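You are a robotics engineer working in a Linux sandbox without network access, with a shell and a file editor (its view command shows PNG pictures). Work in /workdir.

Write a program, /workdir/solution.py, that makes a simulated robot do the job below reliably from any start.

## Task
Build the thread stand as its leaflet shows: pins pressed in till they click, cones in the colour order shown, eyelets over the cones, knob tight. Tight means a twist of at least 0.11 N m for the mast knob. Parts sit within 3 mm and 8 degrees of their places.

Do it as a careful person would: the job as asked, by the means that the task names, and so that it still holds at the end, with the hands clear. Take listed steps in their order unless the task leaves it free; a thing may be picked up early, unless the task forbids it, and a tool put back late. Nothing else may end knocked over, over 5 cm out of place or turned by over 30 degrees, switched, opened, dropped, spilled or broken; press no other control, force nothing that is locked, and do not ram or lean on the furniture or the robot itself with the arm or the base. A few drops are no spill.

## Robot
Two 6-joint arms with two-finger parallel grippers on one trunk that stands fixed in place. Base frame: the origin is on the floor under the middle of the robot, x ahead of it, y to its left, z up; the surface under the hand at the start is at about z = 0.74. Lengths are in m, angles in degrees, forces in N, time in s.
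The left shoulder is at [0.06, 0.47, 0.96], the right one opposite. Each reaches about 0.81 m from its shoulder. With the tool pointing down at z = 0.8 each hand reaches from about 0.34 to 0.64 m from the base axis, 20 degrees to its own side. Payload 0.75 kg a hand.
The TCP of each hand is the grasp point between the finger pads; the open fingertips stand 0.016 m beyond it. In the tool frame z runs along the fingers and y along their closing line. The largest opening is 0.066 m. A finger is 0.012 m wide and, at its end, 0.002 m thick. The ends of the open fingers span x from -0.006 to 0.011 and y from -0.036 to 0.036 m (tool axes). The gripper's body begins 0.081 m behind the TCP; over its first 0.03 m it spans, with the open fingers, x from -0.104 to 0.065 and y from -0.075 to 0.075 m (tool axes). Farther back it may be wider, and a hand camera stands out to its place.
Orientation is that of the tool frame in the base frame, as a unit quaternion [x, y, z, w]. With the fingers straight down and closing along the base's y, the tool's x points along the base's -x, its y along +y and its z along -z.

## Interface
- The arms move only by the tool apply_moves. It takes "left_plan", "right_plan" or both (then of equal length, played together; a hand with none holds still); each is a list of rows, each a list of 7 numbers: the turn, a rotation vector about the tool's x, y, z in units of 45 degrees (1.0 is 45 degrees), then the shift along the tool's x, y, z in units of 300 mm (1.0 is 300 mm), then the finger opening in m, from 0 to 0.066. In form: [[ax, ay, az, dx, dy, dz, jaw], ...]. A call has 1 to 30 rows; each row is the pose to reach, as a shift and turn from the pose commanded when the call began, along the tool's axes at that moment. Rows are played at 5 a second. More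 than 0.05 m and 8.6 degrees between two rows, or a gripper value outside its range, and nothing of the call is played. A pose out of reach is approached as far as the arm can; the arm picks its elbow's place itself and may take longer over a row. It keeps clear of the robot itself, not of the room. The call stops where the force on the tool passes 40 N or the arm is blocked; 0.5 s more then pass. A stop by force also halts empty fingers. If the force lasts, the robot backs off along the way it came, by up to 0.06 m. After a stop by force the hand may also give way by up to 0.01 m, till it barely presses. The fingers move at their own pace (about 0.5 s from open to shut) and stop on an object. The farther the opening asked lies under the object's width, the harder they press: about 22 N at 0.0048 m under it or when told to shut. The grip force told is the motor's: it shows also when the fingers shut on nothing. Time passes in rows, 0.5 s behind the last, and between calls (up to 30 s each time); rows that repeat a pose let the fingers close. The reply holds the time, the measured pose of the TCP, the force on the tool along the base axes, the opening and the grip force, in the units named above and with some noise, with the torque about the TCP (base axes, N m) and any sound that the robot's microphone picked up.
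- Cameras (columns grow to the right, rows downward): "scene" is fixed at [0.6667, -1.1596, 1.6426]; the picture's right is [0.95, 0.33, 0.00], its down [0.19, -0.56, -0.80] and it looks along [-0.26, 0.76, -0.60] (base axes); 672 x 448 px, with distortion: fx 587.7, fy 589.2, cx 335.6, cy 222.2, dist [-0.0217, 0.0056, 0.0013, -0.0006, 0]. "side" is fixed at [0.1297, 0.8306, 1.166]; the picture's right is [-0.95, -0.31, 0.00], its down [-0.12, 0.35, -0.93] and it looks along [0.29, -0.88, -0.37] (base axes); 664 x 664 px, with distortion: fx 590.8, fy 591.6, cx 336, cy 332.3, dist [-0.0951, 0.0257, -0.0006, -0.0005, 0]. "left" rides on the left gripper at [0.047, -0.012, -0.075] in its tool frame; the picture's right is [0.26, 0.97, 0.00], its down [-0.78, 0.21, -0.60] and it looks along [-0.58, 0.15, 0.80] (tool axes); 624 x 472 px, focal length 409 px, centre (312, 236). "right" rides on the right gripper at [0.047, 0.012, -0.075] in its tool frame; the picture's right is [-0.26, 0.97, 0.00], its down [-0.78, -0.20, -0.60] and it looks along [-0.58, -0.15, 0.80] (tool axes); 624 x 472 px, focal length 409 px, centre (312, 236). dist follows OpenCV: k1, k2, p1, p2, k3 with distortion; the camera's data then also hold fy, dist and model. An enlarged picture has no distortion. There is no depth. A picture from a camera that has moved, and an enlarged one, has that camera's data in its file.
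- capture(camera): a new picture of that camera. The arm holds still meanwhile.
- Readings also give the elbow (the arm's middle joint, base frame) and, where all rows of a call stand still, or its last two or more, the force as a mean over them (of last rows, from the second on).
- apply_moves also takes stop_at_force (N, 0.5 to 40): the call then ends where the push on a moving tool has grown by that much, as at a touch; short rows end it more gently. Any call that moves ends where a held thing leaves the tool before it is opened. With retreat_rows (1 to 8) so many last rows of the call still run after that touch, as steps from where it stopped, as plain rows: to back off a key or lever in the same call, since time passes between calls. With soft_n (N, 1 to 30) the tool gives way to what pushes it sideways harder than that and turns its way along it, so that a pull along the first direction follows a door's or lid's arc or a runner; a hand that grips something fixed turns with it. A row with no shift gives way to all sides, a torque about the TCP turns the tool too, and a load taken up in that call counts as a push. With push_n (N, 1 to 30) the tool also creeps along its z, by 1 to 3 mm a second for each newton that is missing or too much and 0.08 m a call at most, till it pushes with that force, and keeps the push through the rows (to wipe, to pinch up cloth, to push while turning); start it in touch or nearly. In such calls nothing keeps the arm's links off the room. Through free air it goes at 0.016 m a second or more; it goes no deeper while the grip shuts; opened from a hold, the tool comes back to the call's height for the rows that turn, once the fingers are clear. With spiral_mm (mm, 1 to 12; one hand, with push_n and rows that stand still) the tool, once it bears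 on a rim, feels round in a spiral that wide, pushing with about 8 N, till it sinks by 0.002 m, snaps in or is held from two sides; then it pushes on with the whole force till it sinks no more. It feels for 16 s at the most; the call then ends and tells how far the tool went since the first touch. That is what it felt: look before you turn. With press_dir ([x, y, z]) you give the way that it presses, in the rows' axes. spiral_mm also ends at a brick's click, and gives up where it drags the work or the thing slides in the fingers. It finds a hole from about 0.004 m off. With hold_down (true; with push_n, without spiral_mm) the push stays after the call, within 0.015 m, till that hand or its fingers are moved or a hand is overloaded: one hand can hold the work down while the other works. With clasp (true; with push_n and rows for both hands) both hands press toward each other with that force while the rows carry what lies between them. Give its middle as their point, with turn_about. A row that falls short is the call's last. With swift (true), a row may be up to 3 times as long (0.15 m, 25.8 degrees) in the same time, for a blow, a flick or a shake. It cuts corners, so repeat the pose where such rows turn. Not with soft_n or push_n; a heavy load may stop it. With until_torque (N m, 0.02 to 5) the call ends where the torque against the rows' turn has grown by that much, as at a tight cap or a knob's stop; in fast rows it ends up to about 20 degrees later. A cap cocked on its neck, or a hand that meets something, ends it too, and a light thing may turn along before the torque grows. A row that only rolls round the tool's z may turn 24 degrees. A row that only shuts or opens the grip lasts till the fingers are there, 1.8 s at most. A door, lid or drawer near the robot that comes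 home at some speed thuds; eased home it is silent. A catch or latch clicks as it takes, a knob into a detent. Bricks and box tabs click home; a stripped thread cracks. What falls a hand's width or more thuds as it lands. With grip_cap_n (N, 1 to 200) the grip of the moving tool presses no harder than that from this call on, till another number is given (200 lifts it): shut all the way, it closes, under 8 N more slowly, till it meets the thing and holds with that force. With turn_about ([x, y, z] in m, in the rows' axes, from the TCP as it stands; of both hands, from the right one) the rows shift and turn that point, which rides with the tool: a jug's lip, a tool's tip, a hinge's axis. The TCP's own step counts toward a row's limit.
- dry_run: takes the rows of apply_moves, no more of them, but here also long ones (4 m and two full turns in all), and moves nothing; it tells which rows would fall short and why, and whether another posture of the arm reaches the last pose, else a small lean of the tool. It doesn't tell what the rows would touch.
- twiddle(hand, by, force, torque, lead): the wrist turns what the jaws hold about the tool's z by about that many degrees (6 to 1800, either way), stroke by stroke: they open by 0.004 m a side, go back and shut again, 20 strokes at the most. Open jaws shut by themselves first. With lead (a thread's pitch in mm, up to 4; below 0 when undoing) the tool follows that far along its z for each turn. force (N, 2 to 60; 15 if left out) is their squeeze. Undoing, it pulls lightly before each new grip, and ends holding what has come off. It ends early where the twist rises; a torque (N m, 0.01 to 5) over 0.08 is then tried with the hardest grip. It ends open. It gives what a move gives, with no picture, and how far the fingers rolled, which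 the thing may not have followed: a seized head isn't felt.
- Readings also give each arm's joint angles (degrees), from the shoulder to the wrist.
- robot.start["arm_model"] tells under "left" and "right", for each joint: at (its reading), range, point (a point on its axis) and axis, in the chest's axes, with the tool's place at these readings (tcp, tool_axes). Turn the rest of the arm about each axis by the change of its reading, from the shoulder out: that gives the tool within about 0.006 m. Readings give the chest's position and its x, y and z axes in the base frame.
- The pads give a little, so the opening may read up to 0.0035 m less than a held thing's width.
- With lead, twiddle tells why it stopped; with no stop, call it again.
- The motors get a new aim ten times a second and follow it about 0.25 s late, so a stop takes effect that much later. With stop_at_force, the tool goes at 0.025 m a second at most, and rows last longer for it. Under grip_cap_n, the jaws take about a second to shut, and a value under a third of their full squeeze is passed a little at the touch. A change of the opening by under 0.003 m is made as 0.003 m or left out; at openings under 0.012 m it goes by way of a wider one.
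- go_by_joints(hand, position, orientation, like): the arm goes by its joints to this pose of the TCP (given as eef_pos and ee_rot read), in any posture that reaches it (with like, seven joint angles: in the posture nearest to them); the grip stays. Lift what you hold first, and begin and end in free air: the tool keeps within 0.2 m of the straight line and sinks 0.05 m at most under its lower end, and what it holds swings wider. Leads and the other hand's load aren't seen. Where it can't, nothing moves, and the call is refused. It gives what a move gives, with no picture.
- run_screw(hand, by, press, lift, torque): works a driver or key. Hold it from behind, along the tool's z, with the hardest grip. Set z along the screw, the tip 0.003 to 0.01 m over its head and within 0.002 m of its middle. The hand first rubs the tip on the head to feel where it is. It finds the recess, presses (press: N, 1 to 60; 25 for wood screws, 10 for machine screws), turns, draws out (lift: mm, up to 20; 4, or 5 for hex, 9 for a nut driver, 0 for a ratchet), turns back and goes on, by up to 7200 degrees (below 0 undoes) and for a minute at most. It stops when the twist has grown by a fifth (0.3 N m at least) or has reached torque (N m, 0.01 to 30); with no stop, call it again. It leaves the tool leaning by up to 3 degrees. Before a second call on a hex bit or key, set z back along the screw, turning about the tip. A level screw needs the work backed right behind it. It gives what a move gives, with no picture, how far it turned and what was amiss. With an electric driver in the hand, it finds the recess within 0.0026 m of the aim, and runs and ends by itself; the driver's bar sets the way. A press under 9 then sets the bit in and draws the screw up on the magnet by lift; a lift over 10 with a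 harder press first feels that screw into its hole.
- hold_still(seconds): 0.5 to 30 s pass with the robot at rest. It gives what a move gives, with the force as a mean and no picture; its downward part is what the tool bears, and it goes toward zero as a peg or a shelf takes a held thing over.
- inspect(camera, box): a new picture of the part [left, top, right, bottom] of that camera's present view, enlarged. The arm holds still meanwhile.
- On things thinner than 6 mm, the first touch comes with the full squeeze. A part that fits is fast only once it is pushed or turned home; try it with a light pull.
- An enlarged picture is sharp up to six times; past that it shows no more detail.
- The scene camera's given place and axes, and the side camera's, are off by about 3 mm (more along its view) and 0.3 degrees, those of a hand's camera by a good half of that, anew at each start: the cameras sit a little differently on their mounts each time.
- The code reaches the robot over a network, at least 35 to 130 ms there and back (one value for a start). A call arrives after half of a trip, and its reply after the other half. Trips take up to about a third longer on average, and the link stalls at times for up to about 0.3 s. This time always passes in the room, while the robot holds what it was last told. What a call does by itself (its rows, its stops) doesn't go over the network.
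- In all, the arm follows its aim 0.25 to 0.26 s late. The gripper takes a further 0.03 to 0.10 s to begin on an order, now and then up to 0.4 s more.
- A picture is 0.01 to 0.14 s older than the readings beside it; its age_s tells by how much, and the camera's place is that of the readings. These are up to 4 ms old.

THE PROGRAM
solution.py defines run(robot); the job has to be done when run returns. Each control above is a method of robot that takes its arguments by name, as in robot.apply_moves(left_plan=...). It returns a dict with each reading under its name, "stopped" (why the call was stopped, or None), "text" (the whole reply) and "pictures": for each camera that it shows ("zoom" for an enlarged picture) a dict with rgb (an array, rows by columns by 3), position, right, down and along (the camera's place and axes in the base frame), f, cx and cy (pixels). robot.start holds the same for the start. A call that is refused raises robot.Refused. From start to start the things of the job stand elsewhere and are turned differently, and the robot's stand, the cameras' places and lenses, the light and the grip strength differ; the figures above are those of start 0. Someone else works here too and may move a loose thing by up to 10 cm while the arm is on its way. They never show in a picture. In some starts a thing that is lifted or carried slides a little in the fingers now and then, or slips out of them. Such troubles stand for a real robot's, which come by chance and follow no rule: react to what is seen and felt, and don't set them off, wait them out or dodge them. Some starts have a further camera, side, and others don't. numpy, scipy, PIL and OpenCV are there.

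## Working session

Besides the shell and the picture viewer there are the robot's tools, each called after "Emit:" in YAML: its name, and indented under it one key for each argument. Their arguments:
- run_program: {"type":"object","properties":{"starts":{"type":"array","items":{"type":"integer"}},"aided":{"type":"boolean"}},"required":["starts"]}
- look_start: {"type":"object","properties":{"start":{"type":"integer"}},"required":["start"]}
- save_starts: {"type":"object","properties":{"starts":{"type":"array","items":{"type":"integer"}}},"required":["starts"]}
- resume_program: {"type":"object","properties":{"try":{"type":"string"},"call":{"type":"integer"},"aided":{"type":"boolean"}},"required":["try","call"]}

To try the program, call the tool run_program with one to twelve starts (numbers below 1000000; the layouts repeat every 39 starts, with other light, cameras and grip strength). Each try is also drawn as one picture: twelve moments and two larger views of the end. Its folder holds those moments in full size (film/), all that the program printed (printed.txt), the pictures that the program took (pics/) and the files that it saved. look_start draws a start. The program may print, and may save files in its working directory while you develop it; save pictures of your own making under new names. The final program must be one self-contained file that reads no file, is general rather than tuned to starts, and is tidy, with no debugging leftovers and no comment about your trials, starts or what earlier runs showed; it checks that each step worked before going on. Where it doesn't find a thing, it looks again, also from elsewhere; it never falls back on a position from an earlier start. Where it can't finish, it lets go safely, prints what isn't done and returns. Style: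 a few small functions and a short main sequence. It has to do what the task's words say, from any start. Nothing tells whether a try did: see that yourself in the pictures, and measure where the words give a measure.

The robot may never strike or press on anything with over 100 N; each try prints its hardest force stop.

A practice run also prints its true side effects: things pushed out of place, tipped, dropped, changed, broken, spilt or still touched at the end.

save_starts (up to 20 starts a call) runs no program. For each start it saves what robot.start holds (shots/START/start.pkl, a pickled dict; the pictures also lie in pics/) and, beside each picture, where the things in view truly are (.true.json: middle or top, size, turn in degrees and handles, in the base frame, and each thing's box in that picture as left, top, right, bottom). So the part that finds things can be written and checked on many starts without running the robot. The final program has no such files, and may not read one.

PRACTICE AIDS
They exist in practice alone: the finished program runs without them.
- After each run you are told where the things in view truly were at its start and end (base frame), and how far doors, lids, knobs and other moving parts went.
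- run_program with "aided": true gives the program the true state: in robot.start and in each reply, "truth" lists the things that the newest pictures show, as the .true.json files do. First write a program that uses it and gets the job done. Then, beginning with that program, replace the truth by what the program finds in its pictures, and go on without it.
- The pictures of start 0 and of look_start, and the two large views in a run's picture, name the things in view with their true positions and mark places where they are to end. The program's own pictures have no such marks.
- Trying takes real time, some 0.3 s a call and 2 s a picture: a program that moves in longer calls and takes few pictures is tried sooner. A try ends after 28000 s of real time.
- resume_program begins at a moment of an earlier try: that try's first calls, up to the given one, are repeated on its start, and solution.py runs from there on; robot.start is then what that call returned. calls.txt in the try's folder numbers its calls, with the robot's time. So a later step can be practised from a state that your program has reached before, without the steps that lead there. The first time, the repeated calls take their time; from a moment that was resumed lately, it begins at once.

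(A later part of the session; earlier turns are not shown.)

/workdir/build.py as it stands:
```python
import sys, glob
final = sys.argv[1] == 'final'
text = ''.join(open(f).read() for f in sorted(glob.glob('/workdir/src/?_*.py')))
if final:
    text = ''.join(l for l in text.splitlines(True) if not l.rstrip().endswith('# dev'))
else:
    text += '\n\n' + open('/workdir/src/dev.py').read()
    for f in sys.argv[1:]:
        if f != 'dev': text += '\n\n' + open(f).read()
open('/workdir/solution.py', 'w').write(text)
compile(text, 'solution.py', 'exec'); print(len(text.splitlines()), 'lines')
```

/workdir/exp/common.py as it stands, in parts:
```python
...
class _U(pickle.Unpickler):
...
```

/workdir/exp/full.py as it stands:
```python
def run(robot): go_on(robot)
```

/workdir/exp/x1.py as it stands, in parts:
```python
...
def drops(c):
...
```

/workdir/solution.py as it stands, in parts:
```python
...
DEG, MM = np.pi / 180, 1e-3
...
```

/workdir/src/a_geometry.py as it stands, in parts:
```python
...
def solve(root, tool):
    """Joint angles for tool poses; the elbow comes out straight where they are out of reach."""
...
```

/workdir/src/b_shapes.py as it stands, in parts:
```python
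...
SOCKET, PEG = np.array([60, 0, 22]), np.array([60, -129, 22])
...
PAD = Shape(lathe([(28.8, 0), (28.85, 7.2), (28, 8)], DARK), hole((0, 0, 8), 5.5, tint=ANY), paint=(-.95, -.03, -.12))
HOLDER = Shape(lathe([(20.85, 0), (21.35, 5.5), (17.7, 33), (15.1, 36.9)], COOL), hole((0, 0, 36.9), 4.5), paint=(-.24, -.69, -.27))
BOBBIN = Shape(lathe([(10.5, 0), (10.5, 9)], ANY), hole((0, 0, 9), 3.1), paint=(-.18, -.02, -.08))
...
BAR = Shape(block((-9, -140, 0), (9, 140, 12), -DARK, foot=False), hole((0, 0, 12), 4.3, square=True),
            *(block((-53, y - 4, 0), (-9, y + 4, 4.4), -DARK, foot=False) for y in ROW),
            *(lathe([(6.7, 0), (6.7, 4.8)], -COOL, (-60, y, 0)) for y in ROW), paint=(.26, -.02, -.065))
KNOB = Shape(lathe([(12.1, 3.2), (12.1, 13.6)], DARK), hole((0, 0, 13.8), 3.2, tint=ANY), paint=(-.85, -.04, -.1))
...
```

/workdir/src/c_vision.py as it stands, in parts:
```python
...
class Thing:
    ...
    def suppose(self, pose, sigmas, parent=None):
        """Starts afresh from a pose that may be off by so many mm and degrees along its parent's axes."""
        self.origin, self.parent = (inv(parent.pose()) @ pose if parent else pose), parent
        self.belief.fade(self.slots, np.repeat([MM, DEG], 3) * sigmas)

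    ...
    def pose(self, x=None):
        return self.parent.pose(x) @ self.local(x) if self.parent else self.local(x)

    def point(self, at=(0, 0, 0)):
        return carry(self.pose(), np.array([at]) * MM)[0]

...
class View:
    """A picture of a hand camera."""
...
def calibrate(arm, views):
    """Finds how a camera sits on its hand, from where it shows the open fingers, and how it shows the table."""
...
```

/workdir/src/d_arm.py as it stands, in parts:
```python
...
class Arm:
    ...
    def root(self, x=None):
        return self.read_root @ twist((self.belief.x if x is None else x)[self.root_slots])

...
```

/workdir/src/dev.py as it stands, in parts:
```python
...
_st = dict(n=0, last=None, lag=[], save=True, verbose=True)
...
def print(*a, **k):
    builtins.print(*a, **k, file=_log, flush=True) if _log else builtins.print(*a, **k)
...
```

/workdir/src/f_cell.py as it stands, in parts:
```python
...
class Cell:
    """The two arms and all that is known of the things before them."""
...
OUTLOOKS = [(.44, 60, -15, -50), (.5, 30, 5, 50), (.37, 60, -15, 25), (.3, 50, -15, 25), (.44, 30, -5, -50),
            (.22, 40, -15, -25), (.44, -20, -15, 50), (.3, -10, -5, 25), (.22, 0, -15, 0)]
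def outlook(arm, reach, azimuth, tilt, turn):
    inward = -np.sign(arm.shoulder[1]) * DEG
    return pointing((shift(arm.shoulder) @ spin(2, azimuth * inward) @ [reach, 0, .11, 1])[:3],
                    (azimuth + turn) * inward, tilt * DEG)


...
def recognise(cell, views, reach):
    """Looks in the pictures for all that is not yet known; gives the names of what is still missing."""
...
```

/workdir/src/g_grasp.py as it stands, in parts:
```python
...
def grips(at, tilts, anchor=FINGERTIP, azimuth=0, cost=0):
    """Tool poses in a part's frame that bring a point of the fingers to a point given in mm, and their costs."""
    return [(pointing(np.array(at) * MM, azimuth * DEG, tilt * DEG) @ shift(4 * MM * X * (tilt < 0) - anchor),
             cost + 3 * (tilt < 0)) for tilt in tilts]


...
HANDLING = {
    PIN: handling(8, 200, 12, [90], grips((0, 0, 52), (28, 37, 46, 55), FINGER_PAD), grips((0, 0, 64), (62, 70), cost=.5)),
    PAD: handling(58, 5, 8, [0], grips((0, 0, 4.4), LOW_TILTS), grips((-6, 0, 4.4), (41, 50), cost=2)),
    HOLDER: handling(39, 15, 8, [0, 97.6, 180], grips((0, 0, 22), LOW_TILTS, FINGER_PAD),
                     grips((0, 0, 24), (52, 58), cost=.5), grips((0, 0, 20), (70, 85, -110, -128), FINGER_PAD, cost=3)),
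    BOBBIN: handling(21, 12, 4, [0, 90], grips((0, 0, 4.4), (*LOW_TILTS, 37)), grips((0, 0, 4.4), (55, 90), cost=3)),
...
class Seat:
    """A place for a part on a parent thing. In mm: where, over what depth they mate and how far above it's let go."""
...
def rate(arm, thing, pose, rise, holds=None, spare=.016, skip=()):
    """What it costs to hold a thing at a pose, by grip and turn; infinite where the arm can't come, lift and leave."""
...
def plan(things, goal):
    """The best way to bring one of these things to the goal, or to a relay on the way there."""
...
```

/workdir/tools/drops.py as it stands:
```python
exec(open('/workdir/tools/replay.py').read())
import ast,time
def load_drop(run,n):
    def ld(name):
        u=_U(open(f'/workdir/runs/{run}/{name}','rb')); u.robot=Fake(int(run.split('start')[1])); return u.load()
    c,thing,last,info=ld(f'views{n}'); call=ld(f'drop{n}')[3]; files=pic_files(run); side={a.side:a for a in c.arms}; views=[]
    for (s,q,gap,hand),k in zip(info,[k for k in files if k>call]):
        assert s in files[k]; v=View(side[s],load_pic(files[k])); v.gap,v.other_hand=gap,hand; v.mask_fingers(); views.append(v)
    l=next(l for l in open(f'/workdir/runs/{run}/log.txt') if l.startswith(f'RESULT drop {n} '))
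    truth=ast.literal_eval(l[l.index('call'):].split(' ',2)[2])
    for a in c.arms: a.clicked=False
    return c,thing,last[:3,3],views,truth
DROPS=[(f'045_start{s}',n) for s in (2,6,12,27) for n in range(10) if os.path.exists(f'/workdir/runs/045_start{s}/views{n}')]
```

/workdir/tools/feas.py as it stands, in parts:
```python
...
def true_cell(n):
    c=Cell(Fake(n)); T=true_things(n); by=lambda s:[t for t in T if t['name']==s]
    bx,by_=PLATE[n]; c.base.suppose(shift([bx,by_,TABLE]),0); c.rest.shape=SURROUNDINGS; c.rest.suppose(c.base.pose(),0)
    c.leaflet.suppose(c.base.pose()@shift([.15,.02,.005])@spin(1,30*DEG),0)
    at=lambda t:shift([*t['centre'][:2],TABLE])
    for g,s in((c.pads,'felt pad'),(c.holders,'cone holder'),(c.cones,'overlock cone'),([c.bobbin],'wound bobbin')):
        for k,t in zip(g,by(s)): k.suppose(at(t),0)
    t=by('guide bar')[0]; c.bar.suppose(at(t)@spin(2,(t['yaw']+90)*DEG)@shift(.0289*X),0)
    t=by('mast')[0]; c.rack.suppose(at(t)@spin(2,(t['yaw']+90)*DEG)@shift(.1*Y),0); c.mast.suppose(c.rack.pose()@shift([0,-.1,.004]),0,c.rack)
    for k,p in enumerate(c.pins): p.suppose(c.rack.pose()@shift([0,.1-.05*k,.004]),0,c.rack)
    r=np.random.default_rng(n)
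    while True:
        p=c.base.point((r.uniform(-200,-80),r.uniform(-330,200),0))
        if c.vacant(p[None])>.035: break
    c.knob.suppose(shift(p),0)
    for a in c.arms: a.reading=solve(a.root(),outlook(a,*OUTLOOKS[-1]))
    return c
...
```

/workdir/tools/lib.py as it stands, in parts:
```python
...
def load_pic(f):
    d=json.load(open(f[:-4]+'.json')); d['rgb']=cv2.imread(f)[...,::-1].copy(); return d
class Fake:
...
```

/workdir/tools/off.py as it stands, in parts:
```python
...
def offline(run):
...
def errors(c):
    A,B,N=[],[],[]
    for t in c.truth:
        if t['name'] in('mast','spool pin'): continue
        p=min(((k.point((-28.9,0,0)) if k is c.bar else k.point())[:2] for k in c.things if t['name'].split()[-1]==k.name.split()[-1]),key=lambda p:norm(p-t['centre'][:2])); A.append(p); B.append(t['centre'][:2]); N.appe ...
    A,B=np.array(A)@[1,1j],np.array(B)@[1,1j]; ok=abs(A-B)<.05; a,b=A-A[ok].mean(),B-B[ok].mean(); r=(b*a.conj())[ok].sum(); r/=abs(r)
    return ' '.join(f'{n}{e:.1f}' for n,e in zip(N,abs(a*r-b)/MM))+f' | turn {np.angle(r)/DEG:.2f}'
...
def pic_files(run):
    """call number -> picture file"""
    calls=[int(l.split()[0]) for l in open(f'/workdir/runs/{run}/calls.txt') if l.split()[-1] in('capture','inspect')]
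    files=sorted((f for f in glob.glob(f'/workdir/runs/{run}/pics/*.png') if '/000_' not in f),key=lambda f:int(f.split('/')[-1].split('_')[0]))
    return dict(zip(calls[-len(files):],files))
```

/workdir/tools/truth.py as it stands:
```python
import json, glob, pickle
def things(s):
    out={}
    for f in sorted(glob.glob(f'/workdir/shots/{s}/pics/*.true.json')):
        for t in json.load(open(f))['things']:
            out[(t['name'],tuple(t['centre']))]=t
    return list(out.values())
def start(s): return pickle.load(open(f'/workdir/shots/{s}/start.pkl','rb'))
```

```bash
cd /workdir; cat tools/lib.py; cat > /tmp/t6.py <<'EOF'
exec(open('/workdir/tools/drops.py').read())
_st.update(verbose=False,locate=False,adopt=False,plans=False)
def goal_for(c,t):
    pins=sorted(c.pins,key=lambda p:-p.point()[1])
    if t.shape is PAD: return Seat(pins[1],(0,0,18.4),85,45,1)
    if t.shape is HOLDER: return Seat(pins[1],(0,0,26.4),77,30,1)
    if t.shape is BOBBIN: return Seat(c.base,PEG,18,10,.5)
    if t.shape is KNOB: return Seat(c.base,SOCKET+200*Z,6,1,.7)
    if t.shape is BAR: return Seat(c.base,SOCKET+182*Z,24,2,.5)
    return Seat(pins[1],(0,0,26.4),77,3,2)
for run,n in DROPS[int(sys.argv[1])::2]:
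    u=_U(open(f'/tmp/found_{run}_{n}','rb')); u.robot=Fake(int(run.split('start')[1])); c,t,ok=u.load()
    if not ok: print(run,n,t.name,'lost'); continue
    t.seat=None
    for a in c.arms: a.reading=solve(a.root(),outlook(a,*OUTLOOKS[-1]))
    goal=goal_for(c,t); out=[]; t0=time.time(); p0=(t.point(t.shape.middle)/MM).round(); tilt0=round(np.arccos(t.pose()[2,2])/DEG)
    for hop in range(5):
        try: _,arm,g,s=plan([t],goal)
        except Trouble: out.append('NO WAY '+str([int(np.isfinite(rate(a,t,t.pose(),.045)).any()) for a in c.arms])); break
        G=HANDLING[t.shape].grips[g]; t.suppose(s.pose(),0,s.parent)
        out.append(f"{arm.side[0]} {np.arctan2(-G[2,0],-G[2,2])/DEG:.0f} c{_st['plan']:.1f} ->"+('goal' if s is goal else f"tilt{np.arccos(t.pose()[2,2])/DEG:.0f}"))
        if s is goal: break
    print(run[9:],n,t.name,p0,'tilt',tilt0,'|',' ; '.join(out),f'{time.time()-t0:.0f}s',flush=True)
EOF
(python /tmp/t6.py 0 > /tmp/o0 2>&1 &  python /tmp/t6.py 1 > /tmp/o1 2>&1; wait); cat /tmp/o0 /tmp/o1 | sort -n | cut -c1-200
```

```text
import glob,sys,pickle
for f in sorted(glob.glob('/workdir/src/?_*.py'))+['/workdir/src/dev.py']: exec(compile(open(f).read(),f,'exec'))
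sys.path.insert(0,'/workdir/tools'); from mont import mont
import json
def load_pic(f):
    d=json.load(open(f[:-4]+'.json')); d['rgb']=cv2.imread(f)[...,::-1].copy(); return d
class Fake:
    def __init__(s,n): s.start=pickle.load(open(f'/workdir/shots/{n%39}/start.pkl','rb'))
_st['save']=False
2 0 cone holder [ 493. -117.  780.] tilt 0 | r 12 c0.2 ->goal 1s
2 1 felt pad [ 451. -286.  751.] tilt 4 | r 12 c0.2 ->goal 2s
2 2 pink cone [497. 147. 797.] tilt 0 | r 56 c3.1 ->goal 0s
2 3 cone holder [ 493. -115.  781.] tilt 0 | r 12 c0.2 ->goal 2s
2 4 felt pad [ 271. -247.  744.] tilt 0 | r 12 c0.2 ->goal 1s
2 5 cone holder [ 490. -117.  781.] tilt 0 | r 12 c0.2 ->goal 1s
2 6 red cone [691. 262. 798.] tilt 0 | l 33 c3.9 ->tilt0 ; r 12 c0.5 ->goal 12s
2 7 bobbin [544. -79. 744.] tilt 0 | r 24 c0.5 ->goal 1s
2 8 cone holder [ 490. -115.  781.] tilt 0 | r 12 c0.2 ->goal 1s
2 9 knob [ 426. -129.  770.] tilt 0 | r 24 c0.3 ->goal 1s
6 0 cone holder [ 366. -201.  759.] tilt 98 | r 58 c1.7 ->goal 1s
6 1 felt pad [ 447. -112.  766.] tilt 0 | r 12 c0.2 ->goal 1s
6 2 pink cone [573. 193. 798.] tilt 0 | l 12 c3.7 ->tilt0 ; r 12 c0.5 ->goal 13s
6 3 cone holder [351. -74. 758.] tilt 97 | r 85 c7.3 ->tilt98 ; r 52 c1.6 ->goal 34s
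6 4 felt pad [ 418. -344.  744.] tilt 0 | r 12 c0.2 ->goal 1s
6 5 cone holder [ 651. -289.  759.] tilt 0 | r 24 c0.4 ->goal 1s
6 6 red cone [491. 294. 765.] tilt 95 | l 56 c4.5 ->tilt0 ; r 33 c0.8 ->goal 17s
6 7 bobbin [397. -57. 762.] tilt 67 | r 90 c7.1 ->tilt90 ; r 48 c0.8 ->goal 45s
6 8 cone holder [430. 120. 781.] tilt 0 | r 41 c1.2 ->goal 1s
6 9 knob [364. -35. 748.] tilt 0 | l 33 c0.9 ->goal 2s
12 0 cone holder [ 428. -206.  759.] tilt 96 | r 85 c7.4 ->tilt98 ; r 58 c1.8 ->goal 26s
12 1 felt pad [ 470. -178.  744.] tilt 0 | r 12 c0.2 ->goal 1s
12 2 pink cone [472. 464. 798.] tilt 0 | l 12 c3.6 ->tilt0 ; r 12 c0.6 ->goal 15s
12 3 cone holder [ 462. -105.  781.] tilt 0 | r 12 c0.3 ->goal 1s
12 4 felt pad [322.  26. 744.] tilt 0 | r 12 c0.3 ->goal 1s
12 5 cone holder [368. -21. 758.] tilt 0 | r 12 c0.3 ->goal 1s
12 6 red cone [485.  42. 820.] tilt 0 | r 33 c0.9 ->goal 0s
12 7 bobbin [607. -44. 745.] tilt 0 | r 37 c1.3 ->goal 1s
12 8 cone holder [ 462. -105.  781.] tilt 0 | r 12 c0.3 ->goal 1s
12 9 knob [565.  92. 771.] tilt 0 | l 41 c0.6 ->goal 1s
27 0 cone holder [ 384. -317.  758.] tilt 180 | NO WAY [0, 0] 19s
27 1 felt pad [ 513. -227.  751.] tilt 3 | r 12 c0.3 ->goal 1s
27 2 pink cone [587. 180. 798.] tilt 0 | l 24 c3.7 ->tilt0 ; r 12 c0.6 ->goal 7s
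27 3 cone holder [ 379. -104.  759.] tilt 0 | r 12 c0.3 ->goal 1s
27 4 felt pad [ 521. -124.  773.] tilt 4 | r 12 c0.3 ->goal 1s
27 6 red cone [550. 219. 764.] tilt 95 | NO WAY [0, 0] 7s
27 7 bobbin [410.  39. 745.] tilt 0 | r 24 c0.4 ->goal 1s
27 8 cone holder [ 383. -333.  758.] tilt 180 | r -128 c10.8 ->tilt98 ; r 52 c1.5 ->goal 20s
27 9 knob [478. -69. 770.] tilt 0 | r 41 c0.6 ->goal 1s
```

```bash
cd /workdir; sed -i 's/c.vacant(p\[None\])/c.vacant(p[None],None)/' tools/feas.py; cat > /tmp/t7.py <<'EOF'
exec(open('/workdir/tools/off.py').read())
import time
_st.update(verbose=False,locate=False,adopt=False,plans=False)
for n in sys.argv[1:]:
    run=f'043_start{n}'; c=offline(run) if False else None
    N=int(n); c=Cell(Fake(N)); side={a.side:a for a in c.arms}; views=[]
    files=[f for k,f in pic_files(run).items()][:18]
    for f in files:
        h=f.split('_')[-1][:-4]
        if h in side: views.append(View(side[h],load_pic(f)))
    for v in views: v.other_hand=(np.zeros((1,3)),np.zeros(1))
    for a in c.arms: calibrate(a,[v for v in views if v.arm is a])
    t0=time.time(); m=recognise(c,views,(.3,.6)) and recognise(c,views,(.36,.78)); c.truth=true_things(N%39)
    print(n,len(views),m,errors(c),f'{time.time()-t0:.0f}s',flush=True)
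EOF
(python /tmp/t7.py 1 5 8 9 11 14 > /tmp/o0 2>&1 &  python /tmp/t7.py 20 23 28 36 38 > /tmp/o1 2>&1; wait); cat /tmp/o0 /tmp/o1 | cut -c1-230; ls runs | grep 043
```

```text
1 18 [] pad0.6 hol0.1 con0.6 pad0.3 hol0.3 con0.2 pad0.7 hol1.0 con0.5 pad0.2 hol0.6 con0.3 bar0.5 bob0.4 | turn -0.91 41s
5 18 [] pad0.2 hol0.8 con0.5 pad0.1 hol0.2 con0.8 pad0.3 hol0.3 con0.8 pad0.5 hol0.4 con0.6 bar0.4 bob0.6 | turn 0.09 42s
8 18 [] pad0.6 hol0.4 con0.6 pad1.1 hol0.4 con0.1 pad0.7 hol0.2 con1.0 pad0.3 hol1.1 con0.5 bar0.5 bob0.9 | turn 0.77 41s
9 18 [] pad0.6 hol0.2 con0.6 pad0.3 hol0.3 con0.6 pad0.5 hol0.6 con0.6 pad0.4 hol0.5 con0.4 bar0.4 bob0.7 | turn -0.24 38s
11 18 [] pad0.4 hol0.3 con0.3 pad0.7 hol0.4 con0.6 pad0.3 hol0.3 con0.2 pad0.8 hol0.8 con0.3 bar0.4 bob0.7 | turn 0.01 37s
14 18 ['red cone'] pad0.4 hol0.3 con131.8 pad0.7 hol0.4 con0.4 pad0.6 hol0.5 con0.9 pad0.4 hol0.2 con0.8 bar0.8 bob0.7 | turn -0.49 35s
20 18 [] pad0.3 hol0.6 con1.1 pad0.4 hol0.3 con0.6 pad0.9 hol0.1 con0.3 pad0.4 hol0.4 con0.1 bar0.2 bob0.2 | turn -0.36 54s
23 18 [] pad0.3 hol0.3 con0.3 pad0.2 hol0.5 con0.2 pad0.3 hol0.4 con0.5 pad0.4 hol0.1 con0.3 bar0.4 bob0.3 | turn 0.22 40s
28 18 [] pad0.4 hol0.2 con0.3 pad0.5 hol0.6 con0.4 pad0.2 hol0.2 con0.7 pad0.3 hol0.5 con0.6 bar0.5 bob0.4 | turn 0.42 39s
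36 18 ['cone holder'] pad2.2 hol314.8 con0.8 pad0.2 hol0.6 con0.3 pad0.3 hol0.8 con1.0 pad1.2 hol0.7 con0.7 bar0.3 bob0.6 | turn 0.01 39s
38 18 [] pad0.5 hol0.7 con0.7 pad0.7 hol0.6 con0.8 pad0.3 hol0.3 con0.7 pad0.7 hol0.6 con0.8 bar0.1 bob0.6 | turn 0.58 36s
043_start1
043_start11
043_start14
043_start16
043_start20
043_start23
043_start28
043_start36
043_start38
043_start5
043_start8
043_start9
```

```bash
cd /workdir; python build.py exp/common.py exp/full.py; df -h /workdir | tail -1; du -sh runs
```

```text
1685 lines
/dev/vda        252G  9.3G   72G  12% /
7.5G	runs
```

Emit:
run_program:
  starts: [1,5,8,9,11,14,16,20,23,28,36,38]
  aided: true

```text
start 1: the program ran to its end; ended at 1897 s after 1051 calls; force stops 0; side effects: none; picture: runs/046_start1/film.png
truly, at the start (base frame, m): felt pad middle [0.453, -0.196, 0.744], turned 162.0 degrees; cone holder middle [0.33, -0.382, 0.759], turned 93.0 degrees; overlock cone middle [0.549, 0.298, 0.795], turned 123.0 degrees; felt pad middle [0.449, -0.292, 0.744], turned -43.0 degrees; cone holder middle [0.461, -0.385, 0.759], turned -72.0 degrees; overlock cone middle [0.759, 0.297, 0.795], turned -16.0 degrees; felt pad middle [0.356, -0.155, 0.744], turned -162.0 degrees; cone holder middle [0.664, -0.325, 0.759], turned -157.0 degrees; overlock cone middle [0.612, 0.429, 0.795], turned -20.0 degrees; felt pad middle [0.324, -0.287, 0.744], turned -71.0 degrees; cone holder middle [0.345, 0.097, 0.759], turned 67.0 degrees; overlock cone middle [0.464, 0.43, 0.795], turned 123.0 degrees; mast middle [0.573, -0.378, 0.856], turned -85.0 degrees; guide bar middle [0.345, 0.308, 0.746], turned -101.0 degrees; wound bobbin middle [0.418, 0.066, 0.745], turned -112.0 degrees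; spool pin middle [0.554, -0.179, 0.795], turned -85.0 degrees
truly, at the end (base frame, m): felt pad middle [0.492, 0.164, 0.766], turned -70.0 degrees; cone holder middle [0.493, 0.164, 0.788], turned -87.0 degrees; overlock cone middle [0.494, 0.164, 0.825], turned 107.0 degrees; felt pad middle [0.492, -0.008, 0.766], turned 85.0 degrees; cone holder middle [0.492, -0.008, 0.788], turned 71.0 degrees; overlock cone middle [0.492, 0.08, 0.825], turned -80.0 degrees; felt pad middle [0.492, 0.078, 0.766], turned -51.0 degrees; cone holder middle [0.492, -0.093, 0.788], turned -118.0 degrees; overlock cone middle [0.492, -0.008, 0.825], turned -118.0 degrees; felt pad middle [0.492, -0.094, 0.766], turned 42.0 degrees; cone holder middle [0.492, 0.079, 0.788], turned 175.0 degrees; overlock cone middle [0.491, -0.093, 0.825], turned -23.0 degrees; mast middle [0.552, 0.035, 0.856], turned -90.0 degrees; guide bar middle [0.524, 0.035, 0.95], turned -90.0 degrees; wound bobbin middle [0.552, -0.094, 0.767], turned -74.0 degrees; spool pin middle [0.492, 0.164, 0.795], turned -86.0 degrees

start 5: the program ran to its end; ended at 2261 s after 1182 calls; force stops 0; side effects: none; picture: runs/046_start5/film.png
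truly, at the start (base frame, m): felt pad middle [0.401, -0.243, 0.744], turned -171.0 degrees; cone holder middle [0.493, -0.227, 0.759], turned 170.0 degrees; overlock cone middle [0.678, 0.3, 0.795], turned -103.0 degrees; felt pad middle [0.756, -0.437, 0.744], turned -157.0 degrees; cone holder middle [0.477, -0.394, 0.759], turned 153.0 degrees; overlock cone middle [0.56, 0.275, 0.795], turned 20.0 degrees; felt pad middle [0.376, -0.046, 0.744], turned -12.0 degrees; cone holder middle [0.316, -0.466, 0.759], turned 15.0 degrees; overlock cone middle [0.582, 0.376, 0.795], turned -167.0 degrees; felt pad middle [0.335, -0.372, 0.744], turned -135.0 degrees; cone holder middle [0.434, -0.472, 0.759], turned -162.0 degrees; overlock cone middle [0.471, 0.225, 0.795], turned -96.0 degrees; mast middle [0.585, -0.44, 0.856], turned -90.0 degrees; guide bar middle [0.369, 0.223, 0.746], turned 90.0 degrees; wound bobbin middle [0.361, -0.181, 0.745], turned -22.0 degrees; spool pin middle [0.585, -0.24, 0.795], turned -90.0 degrees
truly, at the end (base frame, m): felt pad middle [0.499, -0.054, 0.766], turned -66.0 degrees; cone holder middle [0.493, 0.118, 0.788], turned 151.0 degrees; overlock cone middle [0.494, 0.118, 0.825], turned -119.0 degrees; felt pad middle [0.502, -0.14, 0.766], turned -75.0 degrees; cone holder middle [0.496, 0.031, 0.788], turned -64.0 degrees; overlock cone middle [0.496, 0.03, 0.825], turned -28.0 degrees; felt pad middle [0.496, 0.031, 0.766], turned -10.0 degrees; cone holder middle [0.502, -0.14, 0.788], turned 159.0 degrees; overlock cone middle [0.5, -0.054, 0.825], turned 90.0 degrees; felt pad middle [0.492, 0.118, 0.766], turned 18.0 degrees; cone holder middle [0.499, -0.055, 0.788], turned -17.0 degrees; overlock cone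 middle [0.502, -0.14, 0.825], turned -155.0 degrees; mast middle [0.557, -0.009, 0.856], turned -176.0 degrees; guide bar middle [0.528, -0.009, 0.95], turned -90.0 degrees; wound bobbin middle [0.562, -0.138, 0.767], turned 66.0 degrees; spool pin middle [0.493, 0.118, 0.796], turned -2.0 degrees

start 8: the program ran to its end; ended at 1990 s after 1121 calls; force stops 0; side effects: none; picture: runs/046_start8/film.png
truly, at the start (base frame, m): felt pad middle [0.477, -0.236, 0.744], turned -85.0 degrees; cone holder middle [0.563, -0.496, 0.759], turned -66.0 degrees; overlock cone middle [0.472, 0.438, 0.795], turned 78.0 degrees; felt pad middle [0.679, -0.249, 0.744], turned -136.0 degrees; cone holder middle [0.308, -0.417, 0.759], turned -79.0 degrees; overlock cone middle [0.467, 0.343, 0.795], turned -141.0 degrees; felt pad middle [0.366, -0.318, 0.744], turned -102.0 degrees; cone holder middle [0.399, -0.2, 0.759], turned 63.0 degrees; overlock cone middle [0.607, 0.372, 0.795], turned 157.0 degrees; felt pad middle [0.479, -0.416, 0.744], turned 170.0 degrees; cone holder middle [0.346, -0.09, 0.759], turned 16.0 degrees; overlock cone middle [0.467, 0.247, 0.795], turned -72.0 degrees; mast middle [0.568, -0.427, 0.856], turned -94.0 degrees; guide bar middle [0.333, 0.242, 0.746], turned 96.0 degrees; wound bobbin middle [0.368, 0.036, 0.745], turned -116.0 degrees; spool pin middle [0.582, -0.227, 0.795], turned -94.0 degrees
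truly, at the end (base frame, m): felt pad middle [0.492, -0.058, 0.766], turned -169.0 degrees; cone holder middle [0.492, 0.114, 0.788], turned -72.0 degrees; overlock cone middle [0.493, 0.115, 0.825], turned -54.0 degrees; felt pad middle [0.492, -0.144, 0.766], turned -89.0 degrees; cone holder middle [0.493, -0.144, 0.788], turned -163.0 degrees; overlock cone middle [0.491, 0.028, 0.825], turned 85.0 degrees; felt pad middle [0.492, 0.027, 0.766], turned 175.0 degrees; cone holder middle [0.492, -0.058, 0.788], turned -32.0 degrees; overlock cone middle [0.492, -0.059, 0.825], turned 61.0 degrees; felt pad middle [0.492, 0.114, 0.766], turned -42.0 degrees; cone holder middle [0.492, 0.028, 0.788], turned 26.0 degrees; overlock cone middle [0.493, -0.144, 0.825], turned -132.0 degrees; mast middle [0.552, -0.015, 0.856], turned -88.0 degrees; guide bar middle [0.523, -0.014, 0.95], turned -93.0 degrees; wound bobbin middle [0.551, -0.144, 0.767], turned -142.0 degrees; spool pin middle [0.492, 0.114, 0.795], turned 7.0 degrees

start 9: the program ran to its end; ended at 2084 s after 1091 calls; force stops 0; side effects: none; picture: runs/046_start9/film.png
truly, at the start (base frame, m): felt pad middle [0.444, -0.248, 0.744], turned -99.0 degrees; cone holder middle [0.719, -0.289, 0.759], turned 80.0 degrees; overlock cone middle [0.616, 0.236, 0.795], turned 67.0 degrees; felt pad middle [0.391, -0.071, 0.744], turned 50.0 degrees; cone holder middle [0.465, -0.373, 0.759], turned 154.0 degrees; overlock cone middle [0.393, 0.474, 0.795], turned 159.0 degrees; felt pad middle [0.335, 0.039, 0.744], turned 155.0 degrees; cone holder middle [0.442, -0.464, 0.759], turned 54.0 degrees; overlock cone middle [0.465, 0.34, 0.795], turned -90.0 degrees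; felt pad middle [0.344, -0.296, 0.744], turned -2.0 degrees; cone holder middle [0.37, -0.455, 0.759], turned 4.0 degrees; overlock cone middle [0.556, 0.347, 0.795], turned 106.0 degrees; mast middle [0.574, -0.437, 0.856], turned -92.0 degrees; guide bar middle [0.383, 0.254, 0.746], turned -90.0 degrees; wound bobbin middle [0.306, 0.189, 0.745], turned -68.0 degrees; spool pin middle [0.582, -0.237, 0.795], turned -92.0 degrees
truly, at the end (base frame, m): felt pad middle [0.492, -0.058, 0.766], turned 177.0 degrees; cone holder middle [0.491, -0.144, 0.788], turned 152.0 degrees; overlock cone middle [0.494, 0.115, 0.825], turned 58.0 degrees; felt pad middle [0.492, 0.114, 0.766], turned 59.0 degrees; cone holder middle [0.492, 0.029, 0.788], turned -72.0 degrees; overlock cone middle [0.492, 0.029, 0.825], turned 2.0 degrees; felt pad middle [0.492, 0.028, 0.766], turned 98.0 degrees; cone holder middle [0.492, -0.057, 0.788], turned -7.0 degrees; overlock cone middle [0.493, -0.057, 0.825], turned 167.0 degrees; felt pad middle [0.492, -0.144, 0.766], turned -113.0 degrees; cone holder middle [0.492, 0.114, 0.788], turned 174.0 degrees; overlock cone middle [0.491, -0.144, 0.825], turned 38.0 degrees; mast middle [0.552, -0.015, 0.856], turned -177.0 degrees; guide bar middle [0.523, -0.014, 0.95], turned -92.0 degrees; wound bobbin middle [0.551, -0.144, 0.767], turned -66.0 degrees; spool pin middle [0.492, 0.114, 0.795], turned -4.0 degrees

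start 11: the program ran to its end; ended at 2182 s after 1206 calls; force stops 0; side effects: none; picture: runs/046_start11/film.png
truly, at the start (base frame, m): felt pad middle [0.386, -0.139, 0.744], turned 19.0 degrees; cone holder middle [0.499, -0.187, 0.759], turned 102.0 degrees; overlock cone middle [0.578, 0.259, 0.795], turned -22.0 degrees; felt pad middle [0.768, -0.333, 0.744], turned 112.0 degrees; cone holder middle [0.331, -0.402, 0.759], turned 157.0 degrees; overlock cone middle [0.607, 0.367, 0.795], turned 102.0 degrees; felt pad middle [0.663, -0.266, 0.744], turned -95.0 degrees; cone holder middle [0.464, -0.416, 0.759], turned -58.0 degrees; overlock cone middle [0.497, 0.383, 0.795], turned 93.0 degrees; felt pad middle [0.452, -0.31, 0.744], turned -99.0 degrees; cone holder middle [0.388, 0.036, 0.759], turned 93.0 degrees; overlock cone middle [0.468, 0.286, 0.795], turned 126.0 degrees; mast middle [0.577, -0.373, 0.856], turned -90.0 degrees; guide bar middle [0.343, 0.343, 0.746], turned -88.0 degrees; wound bobbin middle [0.607, 0.119, 0.745], turned -33.0 degrees; spool pin middle [0.579, -0.173, 0.795], turned -90.0 degrees
truly, at the end (base frame, m): felt pad middle [0.492, -0.009, 0.766], turned -76.0 degrees; cone holder middle [0.492, 0.164, 0.788], turned 168.0 degrees; overlock cone middle [0.492, 0.165, 0.825], turned -47.0 degrees; felt pad middle [0.787, -0.335, 0.744], turned 117.0 degrees; cone holder middle [0.492, -0.094, 0.781], turned 72.0 degrees; overlock cone middle [0.493, 0.078, 0.825], turned 68.0 degrees; felt pad middle [0.492, 0.164, 0.766], turned 17.0 degrees; cone holder middle [0.492, -0.008, 0.788], turned -128.0 degrees; overlock cone middle [0.493, -0.008, 0.825], turned 151.0 degrees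; felt pad middle [0.492, 0.078, 0.766], turned 40.0 degrees; cone holder middle [0.493, 0.078, 0.788], turned 102.0 degrees; overlock cone middle [0.493, -0.094, 0.817], turned 180.0 degrees; mast middle [0.552, 0.035, 0.856], turned -89.0 degrees; guide bar middle [0.523, 0.035, 0.95], turned -91.0 degrees; wound bobbin middle [0.552, -0.094, 0.767], turned 155.0 degrees; spool pin middle [0.492, 0.164, 0.795], turned 47.0 degrees

start 14: the program ran to its end; ended at 197 s after 110 calls; force stops 0; side effects: none; picture: runs/046_start14/film.png
truly, at the start (base frame, m): felt pad middle [0.305, -0.02, 0.744], turned 14.0 degrees; cone holder middle [0.433, -0.206, 0.759], turned -117.0 degrees; overlock cone middle [0.452, 0.481, 0.795], turned 44.0 degrees; felt pad middle [0.633, -0.257, 0.744], turned -60.0 degrees; cone holder middle [0.654, -0.169, 0.759], turned -41.0 degrees; overlock cone middle [0.455, 0.625, 0.795], turned 13.0 degrees; felt pad middle [0.258, -0.161, 0.744], turned -146.0 degrees; cone holder middle [0.425, -0.295, 0.759], turned 107.0 degrees; overlock cone middle [0.509, 0.363, 0.795], turned 95.0 degrees; felt pad middle [0.452, -0.117, 0.744], turned -86.0 degrees; cone holder middle [0.295, -0.288, 0.759], turned -17.0 degrees; overlock cone middle [0.632, 0.569, 0.795], turned -62.0 degrees; mast middle [0.535, -0.29, 0.856], turned -90.0 degrees; guide bar middle [0.304, 0.328, 0.746], turned -94.0 degrees; wound bobbin middle [0.328, 0.056, 0.745], turned 171.0 degrees; spool pin middle [0.535, -0.09, 0.795], turned -90.0 degrees
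truly, at the end (base frame, m): felt pad middle [0.305, -0.02, 0.744], turned 14.0 degrees; cone holder middle [0.433, -0.206, 0.759], turned -117.0 degrees; overlock cone middle [0.452, 0.481, 0.795], turned 44.0 degrees; felt pad middle [0.633, -0.257, 0.744], turned -60.0 degrees; cone holder middle [0.654, -0.169, 0.759], turned -41.0 degrees; overlock cone middle [0.455, 0.625, 0.795], turned 13.0 degrees; felt pad middle [0.258, -0.161, 0.744], turned -146.0 degrees; cone holder middle [0.425, -0.295, 0.759], turned 107.0 degrees; overlock cone middle [0.509, 0.363, 0.795], turned 95.0 degrees; felt pad middle [0.452, -0.117, 0.744], turned -86.0 degrees; cone holder middle [0.295, -0.288, 0.759], turned -17.0 degrees; overlock cone middle [0.632, 0.569, 0.795], turned -62.0 degrees; mast middle [0.535, -0.29, 0.856], turned -90.0 degrees; guide bar middle [0.304, 0.328, 0.746], turned -94.0 degrees; wound bobbin middle [0.328, 0.056, 0.745], turned 171.0 degrees; spool pin middle [0.535, -0.09, 0.795], turned -90.0 degrees

start 16: the program ran to its end; ended at 2064 s after 1019 calls; force stops 0; side effects: none; picture: runs/046_start16/film.png
truly, at the start (base frame, m): felt pad middle [0.666, -0.323, 0.744], turned 176.0 degrees; cone holder middle [0.436, -0.556, 0.759], turned -158.0 degrees; overlock cone middle [0.516, 0.228, 0.795], turned -110.0 degrees; felt pad middle [0.673, -0.432, 0.744], turned -15.0 degrees; cone holder middle [0.297, -0.401, 0.759], turned 4.0 degrees; overlock cone middle [0.413, 0.237, 0.795], turned -142.0 degrees; felt pad middle [0.296, -0.318, 0.744], turned -61.0 degrees; cone holder middle [0.264, -0.534, 0.759], turned 125.0 degrees; overlock cone middle [0.496, 0.341, 0.795], turned -98.0 degrees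; felt pad middle [0.437, -0.425, 0.744], turned 25.0 degrees; cone holder middle [0.326, -0.12, 0.759], turned 158.0 degrees; overlock cone middle [0.679, 0.213, 0.795], turned 0.0 degrees; mast middle [0.535, -0.49, 0.856], turned -90.0 degrees; guide bar middle [0.295, 0.192, 0.746], turned -81.0 degrees; wound bobbin middle [0.548, -0.086, 0.745], turned -163.0 degrees; spool pin middle [0.535, -0.29, 0.795], turned -90.0 degrees
truly, at the end (base frame, m): felt pad middle [0.442, -0.194, 0.766], turned 86.0 degrees; cone holder middle [0.442, -0.022, 0.788], turned 159.0 degrees; overlock cone middle [0.444, 0.064, 0.825], turned -135.0 degrees; felt pad middle [0.442, 0.064, 0.766], turned 55.0 degrees; cone holder middle [0.443, 0.064, 0.788], turned -53.0 degrees; overlock cone middle [0.442, -0.022, 0.825], turned 105.0 degrees; felt pad middle [0.442, -0.108, 0.766], turned -159.0 degrees; cone holder middle [0.442, -0.195, 0.788], turned -67.0 degrees; overlock cone middle [0.443, -0.108, 0.825], turned 138.0 degrees; felt pad middle [0.442, -0.022, 0.766], turned 151.0 degrees; cone holder middle [0.442, -0.108, 0.788], turned 42.0 degrees; overlock cone middle [0.443, -0.195, 0.825], turned 39.0 degrees; mast middle [0.502, -0.065, 0.856], turned 90.0 degrees; guide bar middle [0.474, -0.065, 0.95], turned -90.0 degrees; wound bobbin middle [0.502, -0.194, 0.767], turned 55.0 degrees; spool pin middle [0.442, 0.064, 0.795], turned 0.0 degrees

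start 20: the program ran to its end; ended at 689 s after 389 calls; force stops 0; side effects: none; picture: runs/046_start20/film.png
truly, at the start (base frame, m): felt pad middle [0.41, -0.283, 0.744], turned -92.0 degrees; cone holder middle [0.767, -0.268, 0.759], turned 111.0 degrees; overlock cone middle [0.552, 0.244, 0.795], turned -130.0 degrees; felt pad middle [0.676, -0.363, 0.744], turned -172.0 degrees; cone holder middle [0.407, -0.409, 0.759], turned 38.0 degrees; overlock cone middle [0.466, 0.348, 0.795], turned 148.0 degrees; felt pad middle [0.336, -0.199, 0.744], turned -2.0 degrees; cone holder middle [0.312, -0.46, 0.759], turned -59.0 degrees; overlock cone middle [0.594, 0.343, 0.795], turned -33.0 degrees; felt pad middle [0.45, -0.499, 0.744], turned 172.0 degrees; cone holder middle [0.37, -0.097, 0.759], turned 94.0 degrees; overlock cone middle [0.445, 0.223, 0.795], turned -86.0 degrees; mast middle [0.586, -0.467, 0.856], turned -85.0 degrees; guide bar middle [0.334, 0.28, 0.746], turned -95.0 degrees; wound bobbin middle [0.316, -0.033, 0.745], turned -100.0 degrees; spool pin middle [0.568, -0.268, 0.795], turned -85.0 degrees
truly, at the end (base frame, m): felt pad middle [0.41, -0.283, 0.744], turned -92.0 degrees; cone holder middle [0.767, -0.268, 0.759], turned 111.0 degrees; overlock cone middle [0.552, 0.244, 0.795], turned -130.0 degrees; felt pad middle [0.676, -0.363, 0.744], turned -172.0 degrees; cone holder middle [0.407, -0.409, 0.759], turned 38.0 degrees; overlock cone middle [0.466, 0.348, 0.795], turned 148.0 degrees; felt pad middle [0.336, -0.199, 0.744], turned -2.0 degrees; cone holder middle [0.312, -0.46, 0.759], turned -59.0 degrees; overlock cone middle [0.594, 0.343, 0.795], turned -33.0 degrees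; felt pad middle [0.45, -0.499, 0.744], turned 172.0 degrees; cone holder middle [0.37, -0.097, 0.759], turned 94.0 degrees; overlock cone middle [0.445, 0.223, 0.795], turned -86.0 degrees; mast middle [0.586, -0.466, 0.856], turned -86.0 degrees; guide bar middle [0.334, 0.28, 0.746], turned -95.0 degrees; wound bobbin middle [0.316, -0.033, 0.745], turned -100.0 degrees; spool pin middle [0.473, -0.062, 0.766], turned -85.0 degrees

start 23: the program ran to its end; ended at 2055 s after 1084 calls; force stops 0; side effects: none; picture: runs/046_start23/film.png
truly, at the start (base frame, m): felt pad middle [0.373, -0.184, 0.744], turned 85.0 degrees; cone holder middle [0.716, -0.19, 0.759], turned 39.0 degrees; overlock cone middle [0.402, 0.547, 0.795], turned -3.0 degrees; felt pad middle [0.34, -0.097, 0.744], turned 5.0 degrees; cone holder middle [0.32, -0.339, 0.759], turned 96.0 degrees; overlock cone middle [0.491, 0.499, 0.795], turned 116.0 degrees; felt pad middle [0.442, -0.394, 0.744], turned 66.0 degrees; cone holder middle [0.756, -0.271, 0.759], turned -73.0 degrees; overlock cone middle [0.755, 0.347, 0.795], turned -95.0 degrees; felt pad middle [0.41, -0.279, 0.744], turned 173.0 degrees; cone holder middle [0.352, -0.022, 0.759], turned 68.0 degrees; overlock cone middle [0.467, 0.387, 0.795], turned 80.0 degrees; mast middle [0.545, -0.378, 0.856], turned -91.0 degrees; guide bar middle [0.356, 0.349, 0.746], turned 89.0 degrees; wound bobbin middle [0.628, 0.04, 0.745], turned -83.0 degrees; spool pin middle [0.547, -0.178, 0.795], turned -91.0 degrees
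truly, at the end (base frame, m): felt pad middle [0.492, 0.042, 0.766], turned -23.0 degrees; cone holder middle [0.492, 0.215, 0.788], turned 177.0 degrees; overlock cone middle [0.492, 0.215, 0.825], turned -157.0 degrees; felt pad middle [0.492, 0.128, 0.766], turned 20.0 degrees; cone holder middle [0.492, 0.042, 0.788], turned -128.0 degrees; overlock cone middle [0.492, 0.129, 0.825], turned -62.0 degrees; felt pad middle [0.492, -0.044, 0.766], turned -169.0 degrees; cone holder middle [0.493, -0.044, 0.788], turned 16.0 degrees; overlock cone middle [0.492, 0.043, 0.825], turned -92.0 degrees; felt pad middle [0.492, 0.214, 0.766], turned -175.0 degrees; cone holder middle [0.492, 0.128, 0.788], turned 89.0 degrees; overlock cone middle [0.494, -0.044, 0.825], turned 129.0 degrees; mast middle [0.552, 0.085, 0.856], turned 89.0 degrees; guide bar middle [0.524, 0.086, 0.95], turned -92.0 degrees; wound bobbin middle [0.552, -0.044, 0.767], turned 169.0 degrees; spool pin middle [0.492, 0.214, 0.797], turned -84.0 degrees

start 28: the program ran to its end; ended at 415 s after 211 calls; force stops 0; side effects: none; picture: runs/046_start28/film.png
truly, at the start (base frame, m): felt pad middle [0.368, 0.09, 0.744], turned 92.0 degrees; cone holder middle [0.508, -0.41, 0.759], turned 2.0 degrees; overlock cone middle [0.725, 0.335, 0.795], turned -154.0 degrees; felt pad middle [0.52, -0.236, 0.744], turned -92.0 degrees; cone holder middle [0.457, -0.305, 0.759], turned -87.0 degrees; overlock cone middle [0.55, 0.491, 0.795], turned -16.0 degrees; felt pad middle [0.377, -0.096, 0.744], turned 127.0 degrees; cone holder middle [0.511, -0.143, 0.759], turned -7.0 degrees; overlock cone middle [0.598, 0.33, 0.795], turned -63.0 degrees; felt pad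 middle [0.399, -0.217, 0.744], turned 180.0 degrees; cone holder middle [0.529, -0.346, 0.759], turned 108.0 degrees; overlock cone middle [0.491, 0.375, 0.795], turned -93.0 degrees; mast middle [0.632, -0.379, 0.856], turned -91.0 degrees; guide bar middle [0.401, 0.379, 0.746], turned -90.0 degrees; wound bobbin middle [0.448, -0.057, 0.745], turned -42.0 degrees; spool pin middle [0.637, -0.179, 0.795], turned -91.0 degrees
truly, at the end (base frame, m): felt pad middle [0.368, 0.09, 0.744], turned 92.0 degrees; cone holder middle [0.508, -0.41, 0.759], turned 2.0 degrees; overlock cone middle [0.725, 0.335, 0.795], turned -154.0 degrees; felt pad middle [0.52, -0.236, 0.744], turned -92.0 degrees; cone holder middle [0.457, -0.305, 0.759], turned -87.0 degrees; overlock cone middle [0.55, 0.491, 0.795], turned -16.0 degrees; felt pad middle [0.377, -0.096, 0.744], turned 127.0 degrees; cone holder middle [0.511, -0.143, 0.759], turned -7.0 degrees; overlock cone middle [0.598, 0.33, 0.795], turned -63.0 degrees; felt pad middle [0.399, -0.217, 0.744], turned 180.0 degrees; cone holder middle [0.529, -0.346, 0.759], turned 108.0 degrees; overlock cone middle [0.491, 0.375, 0.795], turned -93.0 degrees; mast middle [0.632, -0.379, 0.856], turned -91.0 degrees; guide bar middle [0.401, 0.379, 0.746], turned -90.0 degrees; wound bobbin middle [0.448, -0.057, 0.745], turned -42.0 degrees; spool pin middle [0.528, 0.057, 0.805], turned -38.0 degrees

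start 36: the program ran to its end; ended at 2002 s after 1080 calls; force stops 0; side effects: none; picture: runs/046_start36/film.png
truly, at the start (base frame, m): felt pad middle [0.68, -0.336, 0.744], turned 87.0 degrees; cone holder middle [0.626, -0.204, 0.759], turned 45.0 degrees; overlock cone middle [0.404, 0.3, 0.795], turned -39.0 degrees; felt pad middle [0.378, -0.306, 0.744], turned 157.0 degrees; cone holder middle [0.372, -0.389, 0.759], turned 24.0 degrees; overlock cone middle [0.499, 0.41, 0.795], turned -89.0 degrees; felt pad middle [0.378, -0.203, 0.744], turned 46.0 degrees; cone holder middle [0.3, -0.383, 0.759], turned 12.0 degrees; overlock cone middle [0.502, 0.269, 0.795], turned 143.0 degrees; felt pad middle [0.272, -0.073, 0.744], turned 65.0 degrees; cone holder middle [0.292, -0.316, 0.759], turned -85.0 degrees; overlock cone middle [0.696, 0.345, 0.795], turned 114.0 degrees; mast middle [0.537, -0.4, 0.856], turned -89.0 degrees; guide bar middle [0.28, 0.292, 0.746], turned -88.0 degrees; wound bobbin middle [0.271, 0.114, 0.745], turned 71.0 degrees; spool pin middle [0.534, -0.2, 0.795], turned -89.0 degrees
truly, at the end (base frame, m): felt pad middle [0.442, -0.094, 0.766], turned 94.0 degrees; cone holder middle [0.442, -0.094, 0.788], turned 31.0 degrees; overlock cone middle [0.443, 0.165, 0.825], turned 51.0 degrees; felt pad middle [0.442, 0.164, 0.766], turned -60.0 degrees; cone holder middle [0.443, 0.078, 0.788], turned -38.0 degrees; overlock cone middle [0.443, 0.079, 0.825], turned -52.0 degrees; felt pad middle [0.442, -0.008, 0.766], turned 158.0 degrees; cone holder middle [0.442, 0.165, 0.788], turned 174.0 degrees; overlock cone middle [0.441, -0.007, 0.825], turned -136.0 degrees; felt pad middle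 [0.442, 0.078, 0.766], turned 163.0 degrees; cone holder middle [0.442, -0.007, 0.788], turned 29.0 degrees; overlock cone middle [0.443, -0.093, 0.825], turned 95.0 degrees; mast middle [0.502, 0.035, 0.856], turned -91.0 degrees; guide bar middle [0.473, 0.036, 0.95], turned -91.0 degrees; wound bobbin middle [0.502, -0.094, 0.767], turned 78.0 degrees; spool pin middle [0.442, 0.164, 0.795], turned 21.0 degrees

start 38: the program ran to its end; ended at 2538 s after 1417 calls; force stops 0; side effects: none; picture: runs/046_start38/film.png
truly, at the start (base frame, m): felt pad middle [0.4, 0.017, 0.744], turned -89.0 degrees; cone holder middle [0.719, -0.279, 0.759], turned 14.0 degrees; overlock cone middle [0.615, 0.403, 0.795], turned -161.0 degrees; felt pad middle [0.473, -0.161, 0.744], turned -77.0 degrees; cone holder middle [0.727, -0.366, 0.759], turned 116.0 degrees; overlock cone middle [0.543, 0.549, 0.795], turned 49.0 degrees; felt pad middle [0.36, -0.205, 0.744], turned 13.0 degrees; cone holder middle [0.401, -0.079, 0.759], turned -177.0 degrees; overlock cone middle [0.639, 0.502, 0.795], turned 9.0 degrees; felt pad middle [0.443, -0.323, 0.744], turned -148.0 degrees; cone holder middle [0.428, 0.097, 0.759], turned 163.0 degrees; overlock cone middle [0.773, 0.373, 0.795], turned 146.0 degrees; mast middle [0.579, -0.324, 0.856], turned -93.0 degrees; guide bar middle [0.376, 0.355, 0.746], turned -89.0 degrees; wound bobbin middle [0.517, 0.318, 0.745], turned 47.0 degrees; spool pin middle [0.591, -0.124, 0.795], turned -93.0 degrees
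truly, at the end (base frame, m): felt pad middle [0.537, 0.122, 0.766], turned -47.0 degrees; cone holder middle [0.54, 0.208, 0.788], turned 55.0 degrees; overlock cone middle [0.541, 0.209, 0.825], turned -180.0 degrees; felt pad middle [0.54, 0.208, 0.766], turned -23.0 degrees; cone holder middle [0.533, -0.05, 0.788], turned 142.0 degrees; overlock cone middle [0.538, 0.123, 0.825], turned 76.0 degrees; felt pad middle [0.535, 0.036, 0.766], turned 129.0 degrees; cone holder middle [0.535, 0.035, 0.788], turned -163.0 degrees; overlock cone middle [0.535, 0.036, 0.825], turned -2.0 degrees; felt pad middle [0.532, -0.051, 0.766], turned -29.0 degrees; cone holder middle [0.537, 0.122, 0.788], turned 121.0 degrees; overlock cone middle [0.533, -0.049, 0.825], turned 95.0 degrees; mast middle [0.596, 0.077, 0.856], turned 178.0 degrees; guide bar middle [0.461, 0.265, 0.746], turned 45.0 degrees; wound bobbin middle [0.592, -0.053, 0.767], turned 142.0 degrees; spool pin middle [0.54, 0.207, 0.795], turned 5.0 degrees
```

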